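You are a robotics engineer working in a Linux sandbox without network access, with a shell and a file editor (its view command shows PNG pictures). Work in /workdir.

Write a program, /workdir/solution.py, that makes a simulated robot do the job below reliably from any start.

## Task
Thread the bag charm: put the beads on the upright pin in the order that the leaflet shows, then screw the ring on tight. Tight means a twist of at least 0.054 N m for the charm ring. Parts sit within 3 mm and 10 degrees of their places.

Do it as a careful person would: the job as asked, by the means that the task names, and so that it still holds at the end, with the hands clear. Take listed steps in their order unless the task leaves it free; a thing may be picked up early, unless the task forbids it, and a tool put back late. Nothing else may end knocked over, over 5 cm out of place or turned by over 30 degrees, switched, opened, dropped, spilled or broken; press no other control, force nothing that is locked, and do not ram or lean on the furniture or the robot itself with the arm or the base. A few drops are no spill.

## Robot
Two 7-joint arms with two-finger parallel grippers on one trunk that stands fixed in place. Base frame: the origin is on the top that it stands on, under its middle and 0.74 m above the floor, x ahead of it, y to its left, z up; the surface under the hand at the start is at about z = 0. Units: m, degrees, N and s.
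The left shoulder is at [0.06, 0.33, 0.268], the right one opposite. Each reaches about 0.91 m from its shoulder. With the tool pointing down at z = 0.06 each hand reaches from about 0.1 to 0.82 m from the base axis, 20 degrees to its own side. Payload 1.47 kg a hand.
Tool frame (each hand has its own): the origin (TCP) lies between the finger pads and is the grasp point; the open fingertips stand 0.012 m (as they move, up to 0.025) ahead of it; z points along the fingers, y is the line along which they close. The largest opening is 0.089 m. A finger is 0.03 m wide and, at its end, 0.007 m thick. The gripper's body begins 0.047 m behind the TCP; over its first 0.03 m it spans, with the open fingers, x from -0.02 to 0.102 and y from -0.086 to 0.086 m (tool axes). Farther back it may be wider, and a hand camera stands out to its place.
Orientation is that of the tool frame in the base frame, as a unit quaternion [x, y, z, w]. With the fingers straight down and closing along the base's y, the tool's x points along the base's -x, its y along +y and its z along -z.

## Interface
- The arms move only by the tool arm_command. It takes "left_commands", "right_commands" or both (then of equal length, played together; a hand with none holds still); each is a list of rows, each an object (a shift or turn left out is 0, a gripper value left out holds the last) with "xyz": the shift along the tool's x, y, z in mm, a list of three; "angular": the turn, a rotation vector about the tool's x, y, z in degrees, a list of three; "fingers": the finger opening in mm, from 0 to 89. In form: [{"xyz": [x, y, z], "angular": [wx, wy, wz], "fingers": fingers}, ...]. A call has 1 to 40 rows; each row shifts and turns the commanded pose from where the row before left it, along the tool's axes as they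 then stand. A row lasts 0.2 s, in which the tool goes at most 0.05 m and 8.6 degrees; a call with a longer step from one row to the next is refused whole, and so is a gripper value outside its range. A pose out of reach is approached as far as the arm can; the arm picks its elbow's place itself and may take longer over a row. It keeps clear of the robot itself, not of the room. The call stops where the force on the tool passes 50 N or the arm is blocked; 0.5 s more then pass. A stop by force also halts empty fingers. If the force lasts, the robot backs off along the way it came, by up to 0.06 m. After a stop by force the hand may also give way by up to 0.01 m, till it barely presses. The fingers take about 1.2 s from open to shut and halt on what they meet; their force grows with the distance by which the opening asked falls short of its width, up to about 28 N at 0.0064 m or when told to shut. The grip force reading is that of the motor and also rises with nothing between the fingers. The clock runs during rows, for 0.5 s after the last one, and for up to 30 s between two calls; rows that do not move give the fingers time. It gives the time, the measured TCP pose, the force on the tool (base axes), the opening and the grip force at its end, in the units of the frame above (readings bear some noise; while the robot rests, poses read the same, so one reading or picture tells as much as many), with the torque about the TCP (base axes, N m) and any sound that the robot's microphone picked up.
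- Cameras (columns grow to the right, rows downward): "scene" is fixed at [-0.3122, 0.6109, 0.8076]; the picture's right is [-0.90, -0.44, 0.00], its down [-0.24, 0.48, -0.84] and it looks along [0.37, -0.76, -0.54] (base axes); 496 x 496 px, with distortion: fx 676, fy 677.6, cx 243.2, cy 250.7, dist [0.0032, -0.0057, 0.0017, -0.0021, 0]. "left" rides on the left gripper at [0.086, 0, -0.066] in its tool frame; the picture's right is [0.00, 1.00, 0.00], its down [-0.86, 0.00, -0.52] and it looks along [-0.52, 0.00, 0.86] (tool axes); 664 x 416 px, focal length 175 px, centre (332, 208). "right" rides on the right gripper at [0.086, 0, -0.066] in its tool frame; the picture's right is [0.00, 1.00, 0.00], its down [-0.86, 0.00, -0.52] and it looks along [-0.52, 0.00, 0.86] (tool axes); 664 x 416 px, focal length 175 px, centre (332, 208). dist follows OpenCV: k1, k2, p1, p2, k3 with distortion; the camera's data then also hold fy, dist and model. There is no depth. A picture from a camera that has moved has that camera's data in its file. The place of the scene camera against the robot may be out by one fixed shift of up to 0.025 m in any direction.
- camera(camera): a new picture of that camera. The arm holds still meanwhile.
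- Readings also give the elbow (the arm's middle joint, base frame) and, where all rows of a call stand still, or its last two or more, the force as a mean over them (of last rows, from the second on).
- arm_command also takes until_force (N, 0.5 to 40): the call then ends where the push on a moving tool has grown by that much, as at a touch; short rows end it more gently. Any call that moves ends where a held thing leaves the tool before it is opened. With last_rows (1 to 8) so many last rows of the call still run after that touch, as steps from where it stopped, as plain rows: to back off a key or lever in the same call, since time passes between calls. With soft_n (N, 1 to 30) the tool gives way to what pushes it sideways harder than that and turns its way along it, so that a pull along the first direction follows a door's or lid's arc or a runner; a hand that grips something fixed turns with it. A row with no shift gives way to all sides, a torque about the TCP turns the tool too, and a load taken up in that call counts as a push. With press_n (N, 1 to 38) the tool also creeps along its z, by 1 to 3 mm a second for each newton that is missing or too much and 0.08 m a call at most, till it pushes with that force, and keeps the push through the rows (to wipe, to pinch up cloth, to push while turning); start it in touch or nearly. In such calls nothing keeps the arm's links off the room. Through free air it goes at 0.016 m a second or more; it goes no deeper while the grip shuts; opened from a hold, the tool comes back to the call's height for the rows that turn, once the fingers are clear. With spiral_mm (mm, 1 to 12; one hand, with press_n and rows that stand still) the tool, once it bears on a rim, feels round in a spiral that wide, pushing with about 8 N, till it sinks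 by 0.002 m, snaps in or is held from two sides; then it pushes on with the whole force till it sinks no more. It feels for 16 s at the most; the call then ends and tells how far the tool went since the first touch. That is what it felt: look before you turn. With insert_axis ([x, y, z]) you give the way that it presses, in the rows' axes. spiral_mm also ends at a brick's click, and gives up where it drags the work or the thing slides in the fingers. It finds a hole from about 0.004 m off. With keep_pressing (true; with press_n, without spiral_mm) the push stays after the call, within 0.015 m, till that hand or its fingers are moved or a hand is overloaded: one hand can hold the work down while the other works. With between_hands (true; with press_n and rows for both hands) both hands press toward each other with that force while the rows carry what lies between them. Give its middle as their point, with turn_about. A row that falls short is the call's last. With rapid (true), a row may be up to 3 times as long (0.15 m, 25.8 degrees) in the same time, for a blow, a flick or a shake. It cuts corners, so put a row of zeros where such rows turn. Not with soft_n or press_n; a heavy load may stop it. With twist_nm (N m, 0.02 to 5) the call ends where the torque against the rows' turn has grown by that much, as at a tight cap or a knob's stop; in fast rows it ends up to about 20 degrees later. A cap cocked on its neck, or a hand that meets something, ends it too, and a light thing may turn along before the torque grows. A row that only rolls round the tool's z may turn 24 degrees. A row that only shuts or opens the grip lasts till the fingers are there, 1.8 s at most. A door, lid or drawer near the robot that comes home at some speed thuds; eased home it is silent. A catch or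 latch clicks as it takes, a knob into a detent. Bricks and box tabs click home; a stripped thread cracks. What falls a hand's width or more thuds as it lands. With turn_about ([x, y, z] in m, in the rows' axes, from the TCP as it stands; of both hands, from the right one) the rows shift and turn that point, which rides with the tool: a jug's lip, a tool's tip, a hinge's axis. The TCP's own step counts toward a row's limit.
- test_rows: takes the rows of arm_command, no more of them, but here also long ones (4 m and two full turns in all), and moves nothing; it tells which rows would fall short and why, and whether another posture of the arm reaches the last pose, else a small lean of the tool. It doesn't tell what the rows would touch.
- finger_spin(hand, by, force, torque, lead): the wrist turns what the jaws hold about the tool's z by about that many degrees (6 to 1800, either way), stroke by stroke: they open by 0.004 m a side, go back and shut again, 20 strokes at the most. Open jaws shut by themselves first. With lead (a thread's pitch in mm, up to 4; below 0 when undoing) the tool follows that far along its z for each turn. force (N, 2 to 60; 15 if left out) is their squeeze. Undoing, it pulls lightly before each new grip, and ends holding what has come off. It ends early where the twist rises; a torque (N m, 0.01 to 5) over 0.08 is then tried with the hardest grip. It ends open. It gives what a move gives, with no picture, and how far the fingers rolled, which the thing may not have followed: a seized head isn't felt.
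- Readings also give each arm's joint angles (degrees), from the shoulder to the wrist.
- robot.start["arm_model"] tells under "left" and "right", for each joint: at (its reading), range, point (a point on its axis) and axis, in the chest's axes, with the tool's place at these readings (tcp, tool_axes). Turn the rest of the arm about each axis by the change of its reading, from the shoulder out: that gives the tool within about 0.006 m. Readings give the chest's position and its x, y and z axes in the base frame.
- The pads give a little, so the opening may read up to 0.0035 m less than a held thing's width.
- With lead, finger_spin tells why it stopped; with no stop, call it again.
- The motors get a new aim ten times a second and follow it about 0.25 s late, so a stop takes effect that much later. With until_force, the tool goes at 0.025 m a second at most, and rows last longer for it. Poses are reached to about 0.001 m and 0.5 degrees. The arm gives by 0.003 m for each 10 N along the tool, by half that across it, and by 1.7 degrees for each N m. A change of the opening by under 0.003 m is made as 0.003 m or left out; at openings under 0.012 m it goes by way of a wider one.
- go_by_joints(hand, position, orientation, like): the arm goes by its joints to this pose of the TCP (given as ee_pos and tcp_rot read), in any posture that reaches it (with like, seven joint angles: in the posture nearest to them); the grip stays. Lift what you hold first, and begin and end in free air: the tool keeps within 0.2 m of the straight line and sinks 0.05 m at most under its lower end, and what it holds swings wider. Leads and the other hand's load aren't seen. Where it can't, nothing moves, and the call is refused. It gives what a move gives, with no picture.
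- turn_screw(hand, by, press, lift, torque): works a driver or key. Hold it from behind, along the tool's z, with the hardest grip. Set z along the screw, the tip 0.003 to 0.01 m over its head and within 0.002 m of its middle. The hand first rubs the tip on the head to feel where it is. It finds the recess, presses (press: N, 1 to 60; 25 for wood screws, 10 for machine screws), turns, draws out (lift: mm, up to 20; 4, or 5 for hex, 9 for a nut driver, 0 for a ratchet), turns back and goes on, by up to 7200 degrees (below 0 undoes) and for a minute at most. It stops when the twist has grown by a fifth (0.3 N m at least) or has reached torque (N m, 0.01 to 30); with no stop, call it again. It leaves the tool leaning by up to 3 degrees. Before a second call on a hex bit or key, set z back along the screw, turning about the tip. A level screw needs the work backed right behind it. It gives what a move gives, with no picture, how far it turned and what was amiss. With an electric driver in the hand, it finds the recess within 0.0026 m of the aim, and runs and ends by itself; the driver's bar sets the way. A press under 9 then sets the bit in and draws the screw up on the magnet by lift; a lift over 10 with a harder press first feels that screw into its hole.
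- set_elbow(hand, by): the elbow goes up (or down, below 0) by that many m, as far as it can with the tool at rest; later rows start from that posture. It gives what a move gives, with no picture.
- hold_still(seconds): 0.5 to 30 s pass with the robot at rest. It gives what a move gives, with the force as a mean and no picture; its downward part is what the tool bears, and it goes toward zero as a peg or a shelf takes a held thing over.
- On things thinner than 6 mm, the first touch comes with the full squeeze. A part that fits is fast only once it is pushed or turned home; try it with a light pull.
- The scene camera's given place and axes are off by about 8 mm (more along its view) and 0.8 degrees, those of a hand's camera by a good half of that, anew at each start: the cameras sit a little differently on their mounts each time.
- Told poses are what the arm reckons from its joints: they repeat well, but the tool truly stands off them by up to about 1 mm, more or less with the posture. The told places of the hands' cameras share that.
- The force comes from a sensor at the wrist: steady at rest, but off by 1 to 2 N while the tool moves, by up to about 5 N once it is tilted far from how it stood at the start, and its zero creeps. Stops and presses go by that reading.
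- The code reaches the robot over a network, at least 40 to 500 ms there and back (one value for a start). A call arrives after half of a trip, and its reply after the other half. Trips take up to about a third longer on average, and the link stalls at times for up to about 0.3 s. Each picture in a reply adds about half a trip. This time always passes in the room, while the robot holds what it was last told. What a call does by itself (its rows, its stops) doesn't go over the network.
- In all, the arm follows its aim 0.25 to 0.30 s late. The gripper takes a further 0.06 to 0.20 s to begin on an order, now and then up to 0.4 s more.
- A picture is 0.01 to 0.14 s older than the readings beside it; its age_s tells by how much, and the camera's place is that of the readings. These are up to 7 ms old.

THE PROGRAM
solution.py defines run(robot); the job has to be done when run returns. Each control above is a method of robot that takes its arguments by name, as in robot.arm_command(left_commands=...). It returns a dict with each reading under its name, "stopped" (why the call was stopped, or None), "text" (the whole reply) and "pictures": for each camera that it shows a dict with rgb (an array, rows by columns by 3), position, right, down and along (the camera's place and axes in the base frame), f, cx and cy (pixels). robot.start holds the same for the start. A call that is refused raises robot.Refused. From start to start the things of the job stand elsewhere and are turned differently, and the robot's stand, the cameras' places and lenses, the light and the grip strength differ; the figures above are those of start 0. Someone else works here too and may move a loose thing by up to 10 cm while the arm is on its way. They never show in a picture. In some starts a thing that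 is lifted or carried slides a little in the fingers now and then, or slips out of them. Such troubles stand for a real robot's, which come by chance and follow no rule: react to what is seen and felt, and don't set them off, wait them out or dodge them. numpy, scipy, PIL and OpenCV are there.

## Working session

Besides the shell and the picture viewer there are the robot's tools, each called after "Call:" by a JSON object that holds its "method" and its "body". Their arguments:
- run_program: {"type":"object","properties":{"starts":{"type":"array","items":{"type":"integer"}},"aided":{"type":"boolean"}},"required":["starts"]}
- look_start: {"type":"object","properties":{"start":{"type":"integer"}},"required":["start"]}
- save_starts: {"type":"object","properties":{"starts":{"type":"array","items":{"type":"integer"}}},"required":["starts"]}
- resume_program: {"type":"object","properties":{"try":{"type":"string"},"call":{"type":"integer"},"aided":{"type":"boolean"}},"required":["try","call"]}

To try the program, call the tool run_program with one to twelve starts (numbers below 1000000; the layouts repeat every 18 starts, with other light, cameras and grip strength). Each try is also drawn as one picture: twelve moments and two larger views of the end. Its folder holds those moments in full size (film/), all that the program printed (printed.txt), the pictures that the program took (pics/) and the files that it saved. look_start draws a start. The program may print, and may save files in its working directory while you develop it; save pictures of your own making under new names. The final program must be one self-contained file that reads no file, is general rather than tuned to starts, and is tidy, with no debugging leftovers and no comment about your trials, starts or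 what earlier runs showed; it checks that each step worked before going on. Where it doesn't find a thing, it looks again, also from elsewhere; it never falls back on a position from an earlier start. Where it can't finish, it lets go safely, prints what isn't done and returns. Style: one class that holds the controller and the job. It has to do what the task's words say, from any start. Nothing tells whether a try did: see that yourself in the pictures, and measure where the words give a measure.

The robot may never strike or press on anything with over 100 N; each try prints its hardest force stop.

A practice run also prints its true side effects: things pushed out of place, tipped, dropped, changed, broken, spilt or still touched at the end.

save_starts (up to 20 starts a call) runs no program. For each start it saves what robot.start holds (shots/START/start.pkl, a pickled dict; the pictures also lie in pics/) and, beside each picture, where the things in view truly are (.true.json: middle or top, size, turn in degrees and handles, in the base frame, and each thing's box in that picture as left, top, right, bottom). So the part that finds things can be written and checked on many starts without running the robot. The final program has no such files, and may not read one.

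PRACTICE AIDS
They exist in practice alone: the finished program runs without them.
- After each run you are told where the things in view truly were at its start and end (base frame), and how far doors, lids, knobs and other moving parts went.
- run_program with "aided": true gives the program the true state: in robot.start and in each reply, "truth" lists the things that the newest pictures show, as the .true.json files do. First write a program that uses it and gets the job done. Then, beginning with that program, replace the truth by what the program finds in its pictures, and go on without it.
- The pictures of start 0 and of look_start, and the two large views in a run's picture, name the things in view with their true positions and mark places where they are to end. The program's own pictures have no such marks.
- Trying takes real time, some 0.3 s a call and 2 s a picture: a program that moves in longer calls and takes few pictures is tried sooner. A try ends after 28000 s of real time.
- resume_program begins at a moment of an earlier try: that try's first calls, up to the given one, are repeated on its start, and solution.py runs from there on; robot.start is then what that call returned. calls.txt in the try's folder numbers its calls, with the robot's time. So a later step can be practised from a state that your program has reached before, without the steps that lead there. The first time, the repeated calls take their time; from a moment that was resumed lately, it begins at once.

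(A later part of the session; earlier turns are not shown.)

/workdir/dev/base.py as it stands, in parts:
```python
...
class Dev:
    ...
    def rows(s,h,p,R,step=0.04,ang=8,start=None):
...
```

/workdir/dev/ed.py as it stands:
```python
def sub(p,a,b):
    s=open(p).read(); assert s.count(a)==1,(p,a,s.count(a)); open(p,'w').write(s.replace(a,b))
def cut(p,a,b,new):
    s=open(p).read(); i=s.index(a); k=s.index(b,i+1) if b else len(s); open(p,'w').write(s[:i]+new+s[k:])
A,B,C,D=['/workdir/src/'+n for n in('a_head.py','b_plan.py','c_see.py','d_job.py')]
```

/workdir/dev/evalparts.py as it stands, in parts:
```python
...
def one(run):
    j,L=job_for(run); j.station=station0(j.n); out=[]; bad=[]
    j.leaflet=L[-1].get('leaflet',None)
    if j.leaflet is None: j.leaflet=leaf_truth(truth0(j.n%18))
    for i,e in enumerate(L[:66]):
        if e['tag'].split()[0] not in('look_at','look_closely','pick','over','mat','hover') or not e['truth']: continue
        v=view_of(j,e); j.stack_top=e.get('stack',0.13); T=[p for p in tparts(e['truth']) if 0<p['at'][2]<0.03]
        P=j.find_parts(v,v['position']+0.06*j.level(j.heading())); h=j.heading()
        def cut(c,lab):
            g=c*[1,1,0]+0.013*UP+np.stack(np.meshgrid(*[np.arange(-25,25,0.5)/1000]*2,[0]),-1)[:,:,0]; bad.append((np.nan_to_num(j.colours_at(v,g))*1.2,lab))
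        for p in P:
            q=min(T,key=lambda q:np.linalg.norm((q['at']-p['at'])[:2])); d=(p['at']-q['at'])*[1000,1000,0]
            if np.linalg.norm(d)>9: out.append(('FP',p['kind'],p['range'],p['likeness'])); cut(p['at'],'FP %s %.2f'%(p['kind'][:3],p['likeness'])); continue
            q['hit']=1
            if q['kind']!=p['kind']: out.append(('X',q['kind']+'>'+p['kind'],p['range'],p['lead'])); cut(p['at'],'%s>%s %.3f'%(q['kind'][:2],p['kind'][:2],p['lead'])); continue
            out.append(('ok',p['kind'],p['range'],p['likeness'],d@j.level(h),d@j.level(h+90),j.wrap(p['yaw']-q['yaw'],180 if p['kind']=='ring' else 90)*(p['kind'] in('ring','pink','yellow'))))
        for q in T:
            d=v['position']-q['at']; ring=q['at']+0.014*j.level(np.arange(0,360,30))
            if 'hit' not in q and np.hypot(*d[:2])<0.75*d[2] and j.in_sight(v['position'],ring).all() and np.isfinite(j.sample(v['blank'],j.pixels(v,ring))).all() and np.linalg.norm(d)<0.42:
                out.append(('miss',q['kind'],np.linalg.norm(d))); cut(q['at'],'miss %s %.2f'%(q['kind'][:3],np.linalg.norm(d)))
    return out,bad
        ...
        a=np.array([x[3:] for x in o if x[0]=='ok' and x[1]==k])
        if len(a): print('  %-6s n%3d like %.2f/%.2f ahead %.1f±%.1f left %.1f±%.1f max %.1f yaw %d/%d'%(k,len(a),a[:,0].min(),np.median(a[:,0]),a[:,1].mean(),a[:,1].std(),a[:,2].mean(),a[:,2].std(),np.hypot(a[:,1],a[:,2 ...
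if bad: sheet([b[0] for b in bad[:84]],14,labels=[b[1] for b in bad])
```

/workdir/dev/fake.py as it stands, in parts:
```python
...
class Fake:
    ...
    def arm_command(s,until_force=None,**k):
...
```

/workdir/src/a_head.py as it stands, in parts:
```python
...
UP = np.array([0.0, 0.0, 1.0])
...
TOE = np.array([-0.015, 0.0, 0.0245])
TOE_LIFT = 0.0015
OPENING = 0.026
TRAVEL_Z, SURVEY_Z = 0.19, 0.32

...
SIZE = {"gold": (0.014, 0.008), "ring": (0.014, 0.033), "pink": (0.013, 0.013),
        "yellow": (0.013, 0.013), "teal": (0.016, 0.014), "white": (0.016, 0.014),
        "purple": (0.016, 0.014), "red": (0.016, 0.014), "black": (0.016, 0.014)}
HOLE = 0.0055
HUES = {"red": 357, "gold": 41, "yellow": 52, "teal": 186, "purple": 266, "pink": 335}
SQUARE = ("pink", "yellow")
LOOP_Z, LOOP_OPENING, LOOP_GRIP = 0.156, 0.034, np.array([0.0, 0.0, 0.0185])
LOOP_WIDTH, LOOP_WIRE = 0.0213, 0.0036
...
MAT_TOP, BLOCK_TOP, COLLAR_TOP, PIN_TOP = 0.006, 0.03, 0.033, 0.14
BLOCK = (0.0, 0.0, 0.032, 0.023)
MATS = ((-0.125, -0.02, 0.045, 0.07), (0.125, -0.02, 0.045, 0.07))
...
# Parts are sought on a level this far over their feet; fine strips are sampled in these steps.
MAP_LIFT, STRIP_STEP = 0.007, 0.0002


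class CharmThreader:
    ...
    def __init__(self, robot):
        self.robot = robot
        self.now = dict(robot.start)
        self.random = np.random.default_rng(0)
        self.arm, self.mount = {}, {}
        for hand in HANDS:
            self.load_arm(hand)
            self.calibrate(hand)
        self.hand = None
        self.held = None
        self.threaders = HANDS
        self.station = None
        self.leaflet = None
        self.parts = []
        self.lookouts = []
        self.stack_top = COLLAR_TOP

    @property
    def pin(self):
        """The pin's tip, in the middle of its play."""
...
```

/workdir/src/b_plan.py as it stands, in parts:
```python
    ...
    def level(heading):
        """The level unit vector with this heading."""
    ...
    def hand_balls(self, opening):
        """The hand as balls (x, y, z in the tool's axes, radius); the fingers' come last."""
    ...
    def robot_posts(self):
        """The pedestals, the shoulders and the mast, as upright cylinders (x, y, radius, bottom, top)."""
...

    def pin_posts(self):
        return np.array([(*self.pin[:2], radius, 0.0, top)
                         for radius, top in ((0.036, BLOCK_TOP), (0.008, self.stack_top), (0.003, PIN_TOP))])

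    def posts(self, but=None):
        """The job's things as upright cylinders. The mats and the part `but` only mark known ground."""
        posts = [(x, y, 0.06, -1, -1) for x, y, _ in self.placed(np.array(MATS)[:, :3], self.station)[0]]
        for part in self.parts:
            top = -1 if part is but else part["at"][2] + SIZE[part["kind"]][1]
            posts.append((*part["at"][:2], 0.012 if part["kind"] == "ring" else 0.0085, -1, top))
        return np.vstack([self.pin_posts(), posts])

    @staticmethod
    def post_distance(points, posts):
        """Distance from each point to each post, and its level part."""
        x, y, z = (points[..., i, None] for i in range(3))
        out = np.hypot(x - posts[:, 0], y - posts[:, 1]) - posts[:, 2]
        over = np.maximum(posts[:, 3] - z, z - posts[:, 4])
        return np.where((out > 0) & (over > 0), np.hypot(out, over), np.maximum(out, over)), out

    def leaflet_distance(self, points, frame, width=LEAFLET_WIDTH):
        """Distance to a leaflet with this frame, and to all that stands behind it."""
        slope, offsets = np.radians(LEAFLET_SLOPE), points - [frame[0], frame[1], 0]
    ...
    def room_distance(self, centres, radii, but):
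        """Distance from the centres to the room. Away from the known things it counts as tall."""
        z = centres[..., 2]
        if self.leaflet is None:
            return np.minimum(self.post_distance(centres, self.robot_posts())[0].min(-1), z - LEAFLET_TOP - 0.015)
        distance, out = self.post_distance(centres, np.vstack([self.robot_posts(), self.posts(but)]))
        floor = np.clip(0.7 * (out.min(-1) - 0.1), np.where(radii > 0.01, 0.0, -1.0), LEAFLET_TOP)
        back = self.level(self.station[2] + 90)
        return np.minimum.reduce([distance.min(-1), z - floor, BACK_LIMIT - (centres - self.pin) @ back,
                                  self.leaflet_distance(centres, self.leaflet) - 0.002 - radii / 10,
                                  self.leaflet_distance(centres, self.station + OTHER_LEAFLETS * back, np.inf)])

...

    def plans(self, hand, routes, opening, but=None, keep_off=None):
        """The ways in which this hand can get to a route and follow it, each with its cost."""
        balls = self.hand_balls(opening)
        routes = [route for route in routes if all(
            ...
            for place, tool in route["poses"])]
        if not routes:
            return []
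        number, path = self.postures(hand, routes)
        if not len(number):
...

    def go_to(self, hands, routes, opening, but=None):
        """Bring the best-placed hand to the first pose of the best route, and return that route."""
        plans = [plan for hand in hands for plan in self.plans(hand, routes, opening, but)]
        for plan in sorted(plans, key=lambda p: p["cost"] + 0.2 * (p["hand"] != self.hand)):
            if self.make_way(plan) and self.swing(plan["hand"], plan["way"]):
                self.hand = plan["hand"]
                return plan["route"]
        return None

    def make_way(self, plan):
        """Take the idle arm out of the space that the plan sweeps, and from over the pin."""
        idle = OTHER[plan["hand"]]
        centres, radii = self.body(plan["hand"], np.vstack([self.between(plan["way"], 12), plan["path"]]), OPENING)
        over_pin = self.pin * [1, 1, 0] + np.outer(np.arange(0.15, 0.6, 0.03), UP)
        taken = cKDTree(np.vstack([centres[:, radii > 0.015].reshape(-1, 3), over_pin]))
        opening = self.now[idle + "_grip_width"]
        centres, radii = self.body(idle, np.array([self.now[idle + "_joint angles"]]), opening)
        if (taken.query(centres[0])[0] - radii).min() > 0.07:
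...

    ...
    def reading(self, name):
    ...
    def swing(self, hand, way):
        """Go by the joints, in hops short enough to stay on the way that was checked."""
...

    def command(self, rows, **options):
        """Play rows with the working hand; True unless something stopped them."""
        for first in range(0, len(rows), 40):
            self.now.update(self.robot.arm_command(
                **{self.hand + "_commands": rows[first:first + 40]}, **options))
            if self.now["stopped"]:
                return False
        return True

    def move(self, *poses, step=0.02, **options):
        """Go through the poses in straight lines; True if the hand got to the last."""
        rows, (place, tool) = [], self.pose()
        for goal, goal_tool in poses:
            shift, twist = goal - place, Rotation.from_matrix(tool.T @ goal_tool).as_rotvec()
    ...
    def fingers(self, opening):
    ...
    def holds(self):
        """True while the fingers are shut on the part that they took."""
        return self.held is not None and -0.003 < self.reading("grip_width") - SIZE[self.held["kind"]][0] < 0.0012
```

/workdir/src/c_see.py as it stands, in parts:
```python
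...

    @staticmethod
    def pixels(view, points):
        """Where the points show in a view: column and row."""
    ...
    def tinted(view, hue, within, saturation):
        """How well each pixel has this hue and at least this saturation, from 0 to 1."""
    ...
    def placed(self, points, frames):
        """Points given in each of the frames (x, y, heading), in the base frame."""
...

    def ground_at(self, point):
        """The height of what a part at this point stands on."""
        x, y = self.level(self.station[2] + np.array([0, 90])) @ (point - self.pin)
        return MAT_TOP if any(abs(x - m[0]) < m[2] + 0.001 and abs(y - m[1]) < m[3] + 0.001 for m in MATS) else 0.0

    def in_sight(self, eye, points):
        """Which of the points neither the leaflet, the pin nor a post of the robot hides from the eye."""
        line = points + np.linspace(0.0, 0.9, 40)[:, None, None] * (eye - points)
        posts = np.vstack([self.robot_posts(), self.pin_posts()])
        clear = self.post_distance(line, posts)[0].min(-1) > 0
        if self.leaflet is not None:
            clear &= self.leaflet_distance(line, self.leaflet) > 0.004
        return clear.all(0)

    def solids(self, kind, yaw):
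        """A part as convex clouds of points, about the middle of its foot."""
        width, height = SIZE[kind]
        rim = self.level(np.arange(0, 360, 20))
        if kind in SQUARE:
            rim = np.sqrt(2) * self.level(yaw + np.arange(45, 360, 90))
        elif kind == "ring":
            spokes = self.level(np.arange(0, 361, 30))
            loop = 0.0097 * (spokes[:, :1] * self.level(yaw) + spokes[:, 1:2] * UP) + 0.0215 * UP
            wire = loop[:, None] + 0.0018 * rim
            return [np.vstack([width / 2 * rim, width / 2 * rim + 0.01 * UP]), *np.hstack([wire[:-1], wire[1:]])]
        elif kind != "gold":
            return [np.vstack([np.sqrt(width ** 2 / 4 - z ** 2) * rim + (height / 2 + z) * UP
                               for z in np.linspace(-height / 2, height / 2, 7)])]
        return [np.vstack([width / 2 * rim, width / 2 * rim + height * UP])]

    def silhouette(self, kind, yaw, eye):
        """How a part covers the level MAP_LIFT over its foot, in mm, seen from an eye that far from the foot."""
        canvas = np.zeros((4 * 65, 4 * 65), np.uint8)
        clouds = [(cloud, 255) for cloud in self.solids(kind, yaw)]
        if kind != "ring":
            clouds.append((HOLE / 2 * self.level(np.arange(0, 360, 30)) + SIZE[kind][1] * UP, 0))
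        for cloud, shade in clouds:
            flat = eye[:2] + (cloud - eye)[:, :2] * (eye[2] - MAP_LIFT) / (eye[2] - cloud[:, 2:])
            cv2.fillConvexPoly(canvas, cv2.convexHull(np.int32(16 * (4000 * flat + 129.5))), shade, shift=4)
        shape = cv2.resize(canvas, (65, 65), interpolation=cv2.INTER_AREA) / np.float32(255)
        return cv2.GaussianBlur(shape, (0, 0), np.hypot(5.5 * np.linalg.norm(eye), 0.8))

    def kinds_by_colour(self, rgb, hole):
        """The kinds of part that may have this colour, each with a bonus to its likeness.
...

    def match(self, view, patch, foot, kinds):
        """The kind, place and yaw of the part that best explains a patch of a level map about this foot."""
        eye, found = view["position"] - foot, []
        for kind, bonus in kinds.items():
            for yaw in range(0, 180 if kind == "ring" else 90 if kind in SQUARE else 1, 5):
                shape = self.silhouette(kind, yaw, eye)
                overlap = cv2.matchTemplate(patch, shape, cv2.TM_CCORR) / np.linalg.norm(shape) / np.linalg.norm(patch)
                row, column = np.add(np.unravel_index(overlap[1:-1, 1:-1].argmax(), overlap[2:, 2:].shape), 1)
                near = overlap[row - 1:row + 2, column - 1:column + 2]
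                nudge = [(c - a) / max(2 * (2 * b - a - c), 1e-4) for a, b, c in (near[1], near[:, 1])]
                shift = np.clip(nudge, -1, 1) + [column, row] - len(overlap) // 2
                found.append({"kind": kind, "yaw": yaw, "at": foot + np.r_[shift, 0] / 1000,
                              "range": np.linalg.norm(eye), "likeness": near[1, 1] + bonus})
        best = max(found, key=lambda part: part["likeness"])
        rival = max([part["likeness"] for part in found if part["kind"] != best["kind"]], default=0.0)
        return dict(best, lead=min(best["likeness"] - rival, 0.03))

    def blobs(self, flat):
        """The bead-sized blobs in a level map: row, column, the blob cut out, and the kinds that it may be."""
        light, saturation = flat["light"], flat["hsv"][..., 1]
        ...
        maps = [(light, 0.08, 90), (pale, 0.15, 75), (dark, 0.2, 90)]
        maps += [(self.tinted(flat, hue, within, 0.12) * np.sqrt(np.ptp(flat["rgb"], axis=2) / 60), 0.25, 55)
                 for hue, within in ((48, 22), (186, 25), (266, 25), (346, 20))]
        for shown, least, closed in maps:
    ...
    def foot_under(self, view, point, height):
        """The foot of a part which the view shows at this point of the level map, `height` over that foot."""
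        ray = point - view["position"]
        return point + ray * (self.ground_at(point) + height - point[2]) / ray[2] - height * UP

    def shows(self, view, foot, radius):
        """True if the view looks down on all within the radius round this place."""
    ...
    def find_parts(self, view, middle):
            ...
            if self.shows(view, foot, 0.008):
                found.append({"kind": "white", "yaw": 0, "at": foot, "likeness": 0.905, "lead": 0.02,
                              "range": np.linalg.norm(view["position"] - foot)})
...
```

```bash
cd /workdir && cp -r src /tmp/src_020 && python - <<'E'
exec(open('dev/ed.py').read())
# ---- constants
sub(A,"TOE_LIFT = 0.0015\nOPENING = 0.026","TOE_LIFT = 0.001\nOPENING = 0.026\nOTHER_LEANS, LEAN_RANGE = (-20, -12, 0, 20, 32, 55, 62), (-6, 62)")
sub(A,'SQUARE = ("pink", "yellow")','SQUARE = ("pink", "yellow")\nROUND = ("teal", "white", "purple", "red", "black")')
sub(A,"        self.lookouts = []\n","        self.lookouts = []\n        self.losses = []\n")
# ---- block as a box
cut(B,"    def pin_posts","    def posts",'''    def pin_posts(self):
        return np.array([(*self.pin[:2], radius, 0.0, top) for radius, top in ((0.008, self.stack_top), (0.003, PIN_TOP))])

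''')
cut(B,"    def posts","    @staticmethod\n    def post_distance",'''    def posts(self, but=None):
        """The job's things as upright cylinders. Mats, block and the part `but` only mark known ground."""
        posts = [(x, y, 0.06, -1, -1) for x, y, _ in self.placed(np.array(MATS + (BLOCK,))[:, :3], self.station)[0]]
        for part in self.parts:
            ring, (width, height) = part["kind"] == "ring", SIZE[part["kind"]]
            top = -1 if part is but else part["at"][2] + (width if part["tilt"] else height)
            posts.append((*part["at"][:2], 0.012 if ring else 0.0085, -1, top))
            if ring and part["tilt"]:
                posts.append((*(part["at"] + 0.016 * self.level(part["yaw"]))[:2], 0.012, -1, top))
        return np.vstack([self.pin_posts(), posts])

    def box_distance(self, points, box, top):
        """Distance to a box of the station; below zero inside it."""
        local = (points - self.pin) @ self.level(self.station[2] + np.array([0, 90])).T
        out = np.concatenate([np.abs(local - box[:2]) - box[2:], points[..., 2:] - top], -1)
        return np.linalg.norm(np.maximum(out, 0), axis=-1) + np.minimum(out.max(-1), 0)

''')
sub(B,"""BACK_LIMIT - (centres - self.pin) @ back,
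""","""BACK_LIMIT - (centres - self.pin) @ back,
                                  self.box_distance(centres, BLOCK, BLOCK_TOP),
""")
cut(B,"    def plans","        number, path = self.postures",'''    def plans(self, hand, routes, opening, but=None, keep_off=None):
        """The best ways in which this hand can get to a route and follow it, each with its cost."""
''')
cut(B,"    def go_to","    def make_way",'''    def go_to(self, hands, routes, opening, but=None):
        """Bring the best-placed hand to the first pose of the best route, and return that route."""
        balls = self.hand_balls(opening)
        routes = [route for route in sorted(routes, key=lambda route: route["cost"]) if all(
            (self.room_distance(place + balls[:, :3] @ tool.T, balls[:, 3], but) > balls[:, 3]).all()
            for place, tool in route["poses"])]
        plans = []
        for first in range(0, len(routes), 48):
            if all(plan["cost"] > routes[first]["cost"] + 1 for plan in plans):
                plans += [plan for hand in hands for plan in self.plans(hand, routes[first:first + 48], opening, but)]
        for plan in sorted(plans, key=lambda p: p["cost"] + 0.2 * (p["hand"] != self.hand)):
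            if self.make_way(plan) and self.swing(plan["hand"], plan["way"]):
                self.hand = plan["hand"]
                return plan["route"]
        return None

''')
cut(B,"    def command","    def move",'''    def command(self, rows, **options):
        """Play rows with the working hand; True unless something stopped them."""
        for first in range(0, len(rows), 40):
            held = self.holds() and "fingers" not in rows[0]
            self.now.update(self.robot.arm_command(**{self.hand + "_commands": rows[first:first + 40]}, **options))
            if held and not self.holds():
                self.fingers(OPENING)
                return False
            if self.now["stopped"]:
                return False
        return True

''')
sub(B,'''self.reading("grip_width") - SIZE[self.held["kind"]][0] < 0.0012''','''self.reading("grip_width") - self.held["width"] < 0.0012''')
# ---- seeing lying parts
cut(C,"    def ground_at","    def kinds_by_colour",'''    def ground_at(self, point):
        """The height of what a part at this point stands on."""
        return max([top for box, top in zip(MATS + (BLOCK,), (MAT_TOP, MAT_TOP, BLOCK_TOP))
                    if self.box_distance(point, box, 1.0) < 0.001], default=0.0)

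    def in_sight(self, eye, points):
        """Which of the points neither the leaflet, the pin, its block nor a post of the robot hides from the eye."""
        line = points + np.linspace(0.0, 0.9, 40)[:, None, None] * (eye - points)
        posts = np.vstack([self.robot_posts(), self.pin_posts()])
        clear = np.minimum(self.post_distance(line, posts)[0].min(-1), self.box_distance(line, BLOCK, BLOCK_TOP)) > -0.002
        if self.leaflet is not None:
            clear &= self.leaflet_distance(line, self.leaflet) > -0.002
        return clear.all(0)

    @staticmethod
    def attitudes(kind):
        """The ways in which a part comes to rest: its tilt, and its yaw or the heading towards which it tilts."""
        if kind == "ring":
            spans = {0: (180, 5), 97: (360, 10)}
        elif kind in SQUARE:
            spans = {0: (90, 5), 90: (180, 5)}
        elif kind in ROUND:
            spans = {0: (1, 1), 43: (360, 15), 66: (360, 20), 90: (180, 20)}
        else:
            spans = {0: (1, 1), 90: (180, 10)}
        return [(tilt, yaw) for tilt, (end, step) in spans.items() for yaw in range(0, end, step)]

    def solids(self, kind):
        """An upright part as convex clouds of points, about its middle; for the ring, that of its nut."""
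        width, height = SIZE[kind]
        rim = self.level(np.arange(0, 360, 20))
        if kind in ROUND:
            return [np.vstack([np.sqrt(width ** 2 / 4 - z ** 2) * rim + z * UP for z in np.linspace(-height, height, 7) / 2])]
        if kind == "ring":
            spokes = self.level(np.arange(0, 361, 30))
            wire = (0.0097 * spokes[:, [0, 2, 1]] + 0.0165 * UP)[:, None] + 0.0018 * np.vstack([np.eye(3), -np.eye(3)])
            return [np.vstack([width / 2 * rim + z * UP for z in (-0.005, 0.005)]), *np.hstack([wire[:-1], wire[1:]])]
        if kind in SQUARE:
            rim = np.sqrt(2) * self.level(np.arange(45, 360, 90))
        return [np.vstack([width / 2 * rim + z * UP for z in (-height / 2, height / 2)])]

    def silhouette(self, kind, tilt, yaw, eye, level):
        """How a part covers a map in mm at this level over its foot, seen from an eye that far from the foot."""
        turn = Rotation.from_euler("ZYZ", (yaw, tilt, 90 * (tilt > 0)), degrees=True).as_matrix()
        clouds = [(cloud @ turn.T, 255) for cloud in self.solids(kind)]
        middle = -clouds[0][0][:, 2].min() * UP
        if kind != "ring":
            end = np.sign(eye @ turn[:, 2]) * SIZE[kind][1] / 2 * UP
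            clouds.append(((HOLE / 2 * self.level(np.arange(0, 360, 30)) + end) @ turn.T, 0))
        canvas = np.zeros((4 * 65, 4 * 65), np.uint8)
        for cloud, shade in clouds:
            rays = np.vstack([MAP_LIFT * UP, cloud + middle]) - eye
            flat = rays[:, :2] * (level - eye[2]) / rays[:, 2:]
            cv2.fillConvexPoly(canvas, cv2.convexHull(np.int32(16 * (4000 * (flat[1:] - flat[0]) + 129.5))), shade, shift=4)
        shape = cv2.resize(canvas, (65, 65), interpolation=cv2.INTER_AREA) / np.float32(255)
        return cv2.GaussianBlur(shape, (0, 0), np.hypot(5.5 * np.linalg.norm(eye), 0.8))

''')
cut(C,"    def match","    def blobs",'''    def match(self, view, patch, foot, kinds):
        """The kind, place and attitude of the part that best explains a patch of a level map about this foot."""
        eye, found = view["position"] - foot, []
        for kind, bonus in kinds.items():
            for tilt, yaw in self.attitudes(kind):
                shape = self.silhouette(kind, tilt, yaw, eye, MAT_TOP + MAP_LIFT - foot[2])
                overlap = cv2.matchTemplate(patch, shape, cv2.TM_CCORR) / np.linalg.norm(shape) / np.linalg.norm(patch)
                row, column = np.add(np.unravel_index(overlap[1:-1, 1:-1].argmax(), overlap[2:, 2:].shape), 1)
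                near = overlap[row - 1:row + 2, column - 1:column + 2]
                nudge = [(c - a) / max(2 * (2 * b - a - c), 1e-4) for a, b, c in (near[1], near[:, 1])]
                shift = np.clip(nudge, -1, 1) + [column, row] - len(overlap) // 2
                found.append({"kind": kind, "tilt": tilt, "yaw": yaw, "at": foot + np.r_[shift, 0] / 1000,
                              "range": np.linalg.norm(eye), "likeness": near[1, 1] + bonus - LYING_DOUBT * (tilt > 0)})
        best = max(found, key=lambda part: part["likeness"])
        rival = max([part["likeness"] for part in found if part["kind"] != best["kind"]], default=0.0)
        best["upness"] = max(p["likeness"] for p in found if not p["tilt"]) - max(p["likeness"] for p in found if p["tilt"])
        return dict(best, lead=min(best["likeness"] - rival, 0.03))

''')
sub(A,"MAP_LIFT, STRIP_STEP = 0.007, 0.0002","MAP_LIFT, STRIP_STEP = 0.007, 0.0002\nLYING_DOUBT = 0.008")
sub(C,'''        ray = point - view["position"]
        return point + ray * (self.ground_at(point) + height - point[2]) / ray[2] - height * UP
''','''        ray = point - view["position"]
        feet = [point + ray * (top + height - point[2]) / ray[2] - height * UP for top in (BLOCK_TOP, MAT_TOP, 0.0)]
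        return next(foot for foot in feet if self.ground_at(foot) > foot[2] - 0.001)
''')
sub(C,'''{"kind": "white", "yaw": 0,''','''{"kind": "white", "tilt": 0, "yaw": 0,''')
sub(C,'''        maps += [(self.tinted(flat, hue, within, 0.12) * np.sqrt(np.ptp(flat["rgb"], axis=2) / 60), 0.25, 55)
''','''        solid = np.exp(light - cv2.morphologyEx(light, cv2.MORPH_CLOSE, cv2.getStructuringElement(cv2.MORPH_ELLIPSE, (7, 7))))
        maps += [(self.tinted(flat, hue, within, 0.12) * np.sqrt(np.ptp(flat["rgb"], axis=2) / 60) * solid ** (2 * (hue != 48)), 0.25, 55)
''')
s=open('dev/evalparts.py').read()
s=s.replace("            out.append(('ok',","""            tq=min(q['tilt'],180-q['tilt']) if q['kind']!='ring' else q['tilt']
            if tq>10: out.append(('lying',q['kind'],p['range'],tq,p['tilt'],p.get('upness',0.1))); cut(p['at'],'L%d>%d %d %.2f'%(tq,p['tilt'],p['yaw'],p['range'])) if p['range']<0.25 else 0; continue
            if p['tilt'] and p['kind']!='black': out.append(('T',p['kind'],p['range'])); cut(p['at'],'T%d %.3f %.2f'%(p['tilt'],p['upness'],p['range'])); continue
            out.append(('ok',""").replace("*(p['kind'] in('ring','pink','yellow'))))","*(p['kind'] in('ring','pink','yellow')),p.get('upness',0.1)))").replace("yaw %d/%d'%","yaw %d/%d up %.3f/%.3f'%").replace("abs(a[:,3]).max()))","abs(a[:,3]).max(),a[:,4].min(),np.median(a[:,4])))").replace("L[:66]","L[:140]")
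open('dev/evalparts.py','w').write(s)
E
time python dev/evalparts.py 020_start7 020_start11 020_start2 020_start6 019_start13 020_start4
```

```text
range 0.25 {'T yellow': 23, 'lying white': 14, 'lying gold': 5, 'miss black': 1, 'FP ring': 1, 'T white': 4, 'T gold': 10, 'X gold>white': 1, 'T pink': 1}
  gold   n 16 like 0.92/0.96 ahead 0.1±0.6 left -0.1±0.5 max 1.6 yaw 0/0 up 0.000/0.016
  ring   n 30 like 0.97/0.99 ahead 0.3±0.5 left -0.3±0.7 max 1.5 yaw 1/6 up 0.033/0.096
  pink   n 14 like 0.95/0.98 ahead 0.4±0.7 left -0.2±0.5 max 1.7 yaw 2/6 up 0.001/0.029
  yellow n  4 like 1.01/1.02 ahead 0.6±0.5 left -0.7±0.7 max 1.8 yaw 0/5 up 0.013/0.016
  teal   n 10 like 0.98/0.99 ahead 0.2±0.6 left -0.3±0.7 max 1.6 yaw 0/0 up 0.029/0.044
  white  n 34 like 0.91/0.96 ahead 0.5±0.6 left -0.2±0.6 max 1.8 yaw 0/0 up 0.000/0.018
  purple n 24 like 0.97/0.98 ahead 0.1±0.8 left -0.5±0.6 max 1.9 yaw 0/0 up 0.012/0.031
  red    n 25 like 0.97/0.98 ahead 0.4±0.5 left -0.2±0.7 max 2.7 yaw 0/0 up 0.013/0.031
  black  n 28 like 0.91/0.95 ahead -1.2±1.0 left -0.5±1.6 max 3.7 yaw 0/0 up -0.052/-0.028
range 0.42 {'T yellow': 16, 'T white': 14, 'T pink': 5, 'T gold': 6, 'FP black': 5, 'lying white': 7, 'lying gold': 7, 'miss black': 1, 'FP gold': 2, 'T purple': 1, 'T teal': 2, 'FP purple': 1, 'FP white': 3, 'FP yellow': 1, 'FP ring': 1}
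  gold   n 11 like 0.97/0.98 ahead 0.3±1.2 left -0.4±1.6 max 3.5 yaw 0/0 up 0.001/0.008
  ring   n 24 like 0.95/0.98 ahead -0.1±1.2 left -0.4±1.3 max 3.3 yaw 3/14 up 0.013/0.077
  pink   n  1 like 0.97/0.97 ahead 1.7±0.0 left 0.9±0.0 max 1.9 yaw 15/15 up 0.004/0.004
  yellow n  1 like 1.02/1.02 ahead -2.1±0.0 left -1.0±0.0 max 2.3 yaw 5/5 up 0.001/0.001
  teal   n  4 like 0.96/0.98 ahead 0.7±0.9 left -0.8±1.2 max 2.6 yaw 0/0 up 0.011/0.020
  white  n 10 like 0.93/0.97 ahead 0.5±1.0 left -0.1±1.4 max 2.9 yaw 0/0 up 0.002/0.009
  purple n  7 like 0.96/0.97 ahead -0.0±1.5 left 0.4±1.2 max 3.1 yaw 0/0 up 0.008/0.012
  red    n 16 like 0.97/0.98 ahead 0.3±1.2 left -0.1±1.5 max 3.3 yaw 0/0 up 0.000/0.016
  black  n 20 like 0.90/0.95 ahead -2.1±1.8 left -0.3±1.7 max 6.7 yaw 0/0 up -0.040/-0.016
range 1 {'FP gold': 10, 'FP white': 2, 'X ring>gold': 2, 'T pink': 5, 'X yellow>gold': 2, 'T white': 5, 'T yellow': 2, 'X gold>white': 1, 'T teal': 1}
real	1m25.093s
user	2m45.234s
sys	0m0.537s
```

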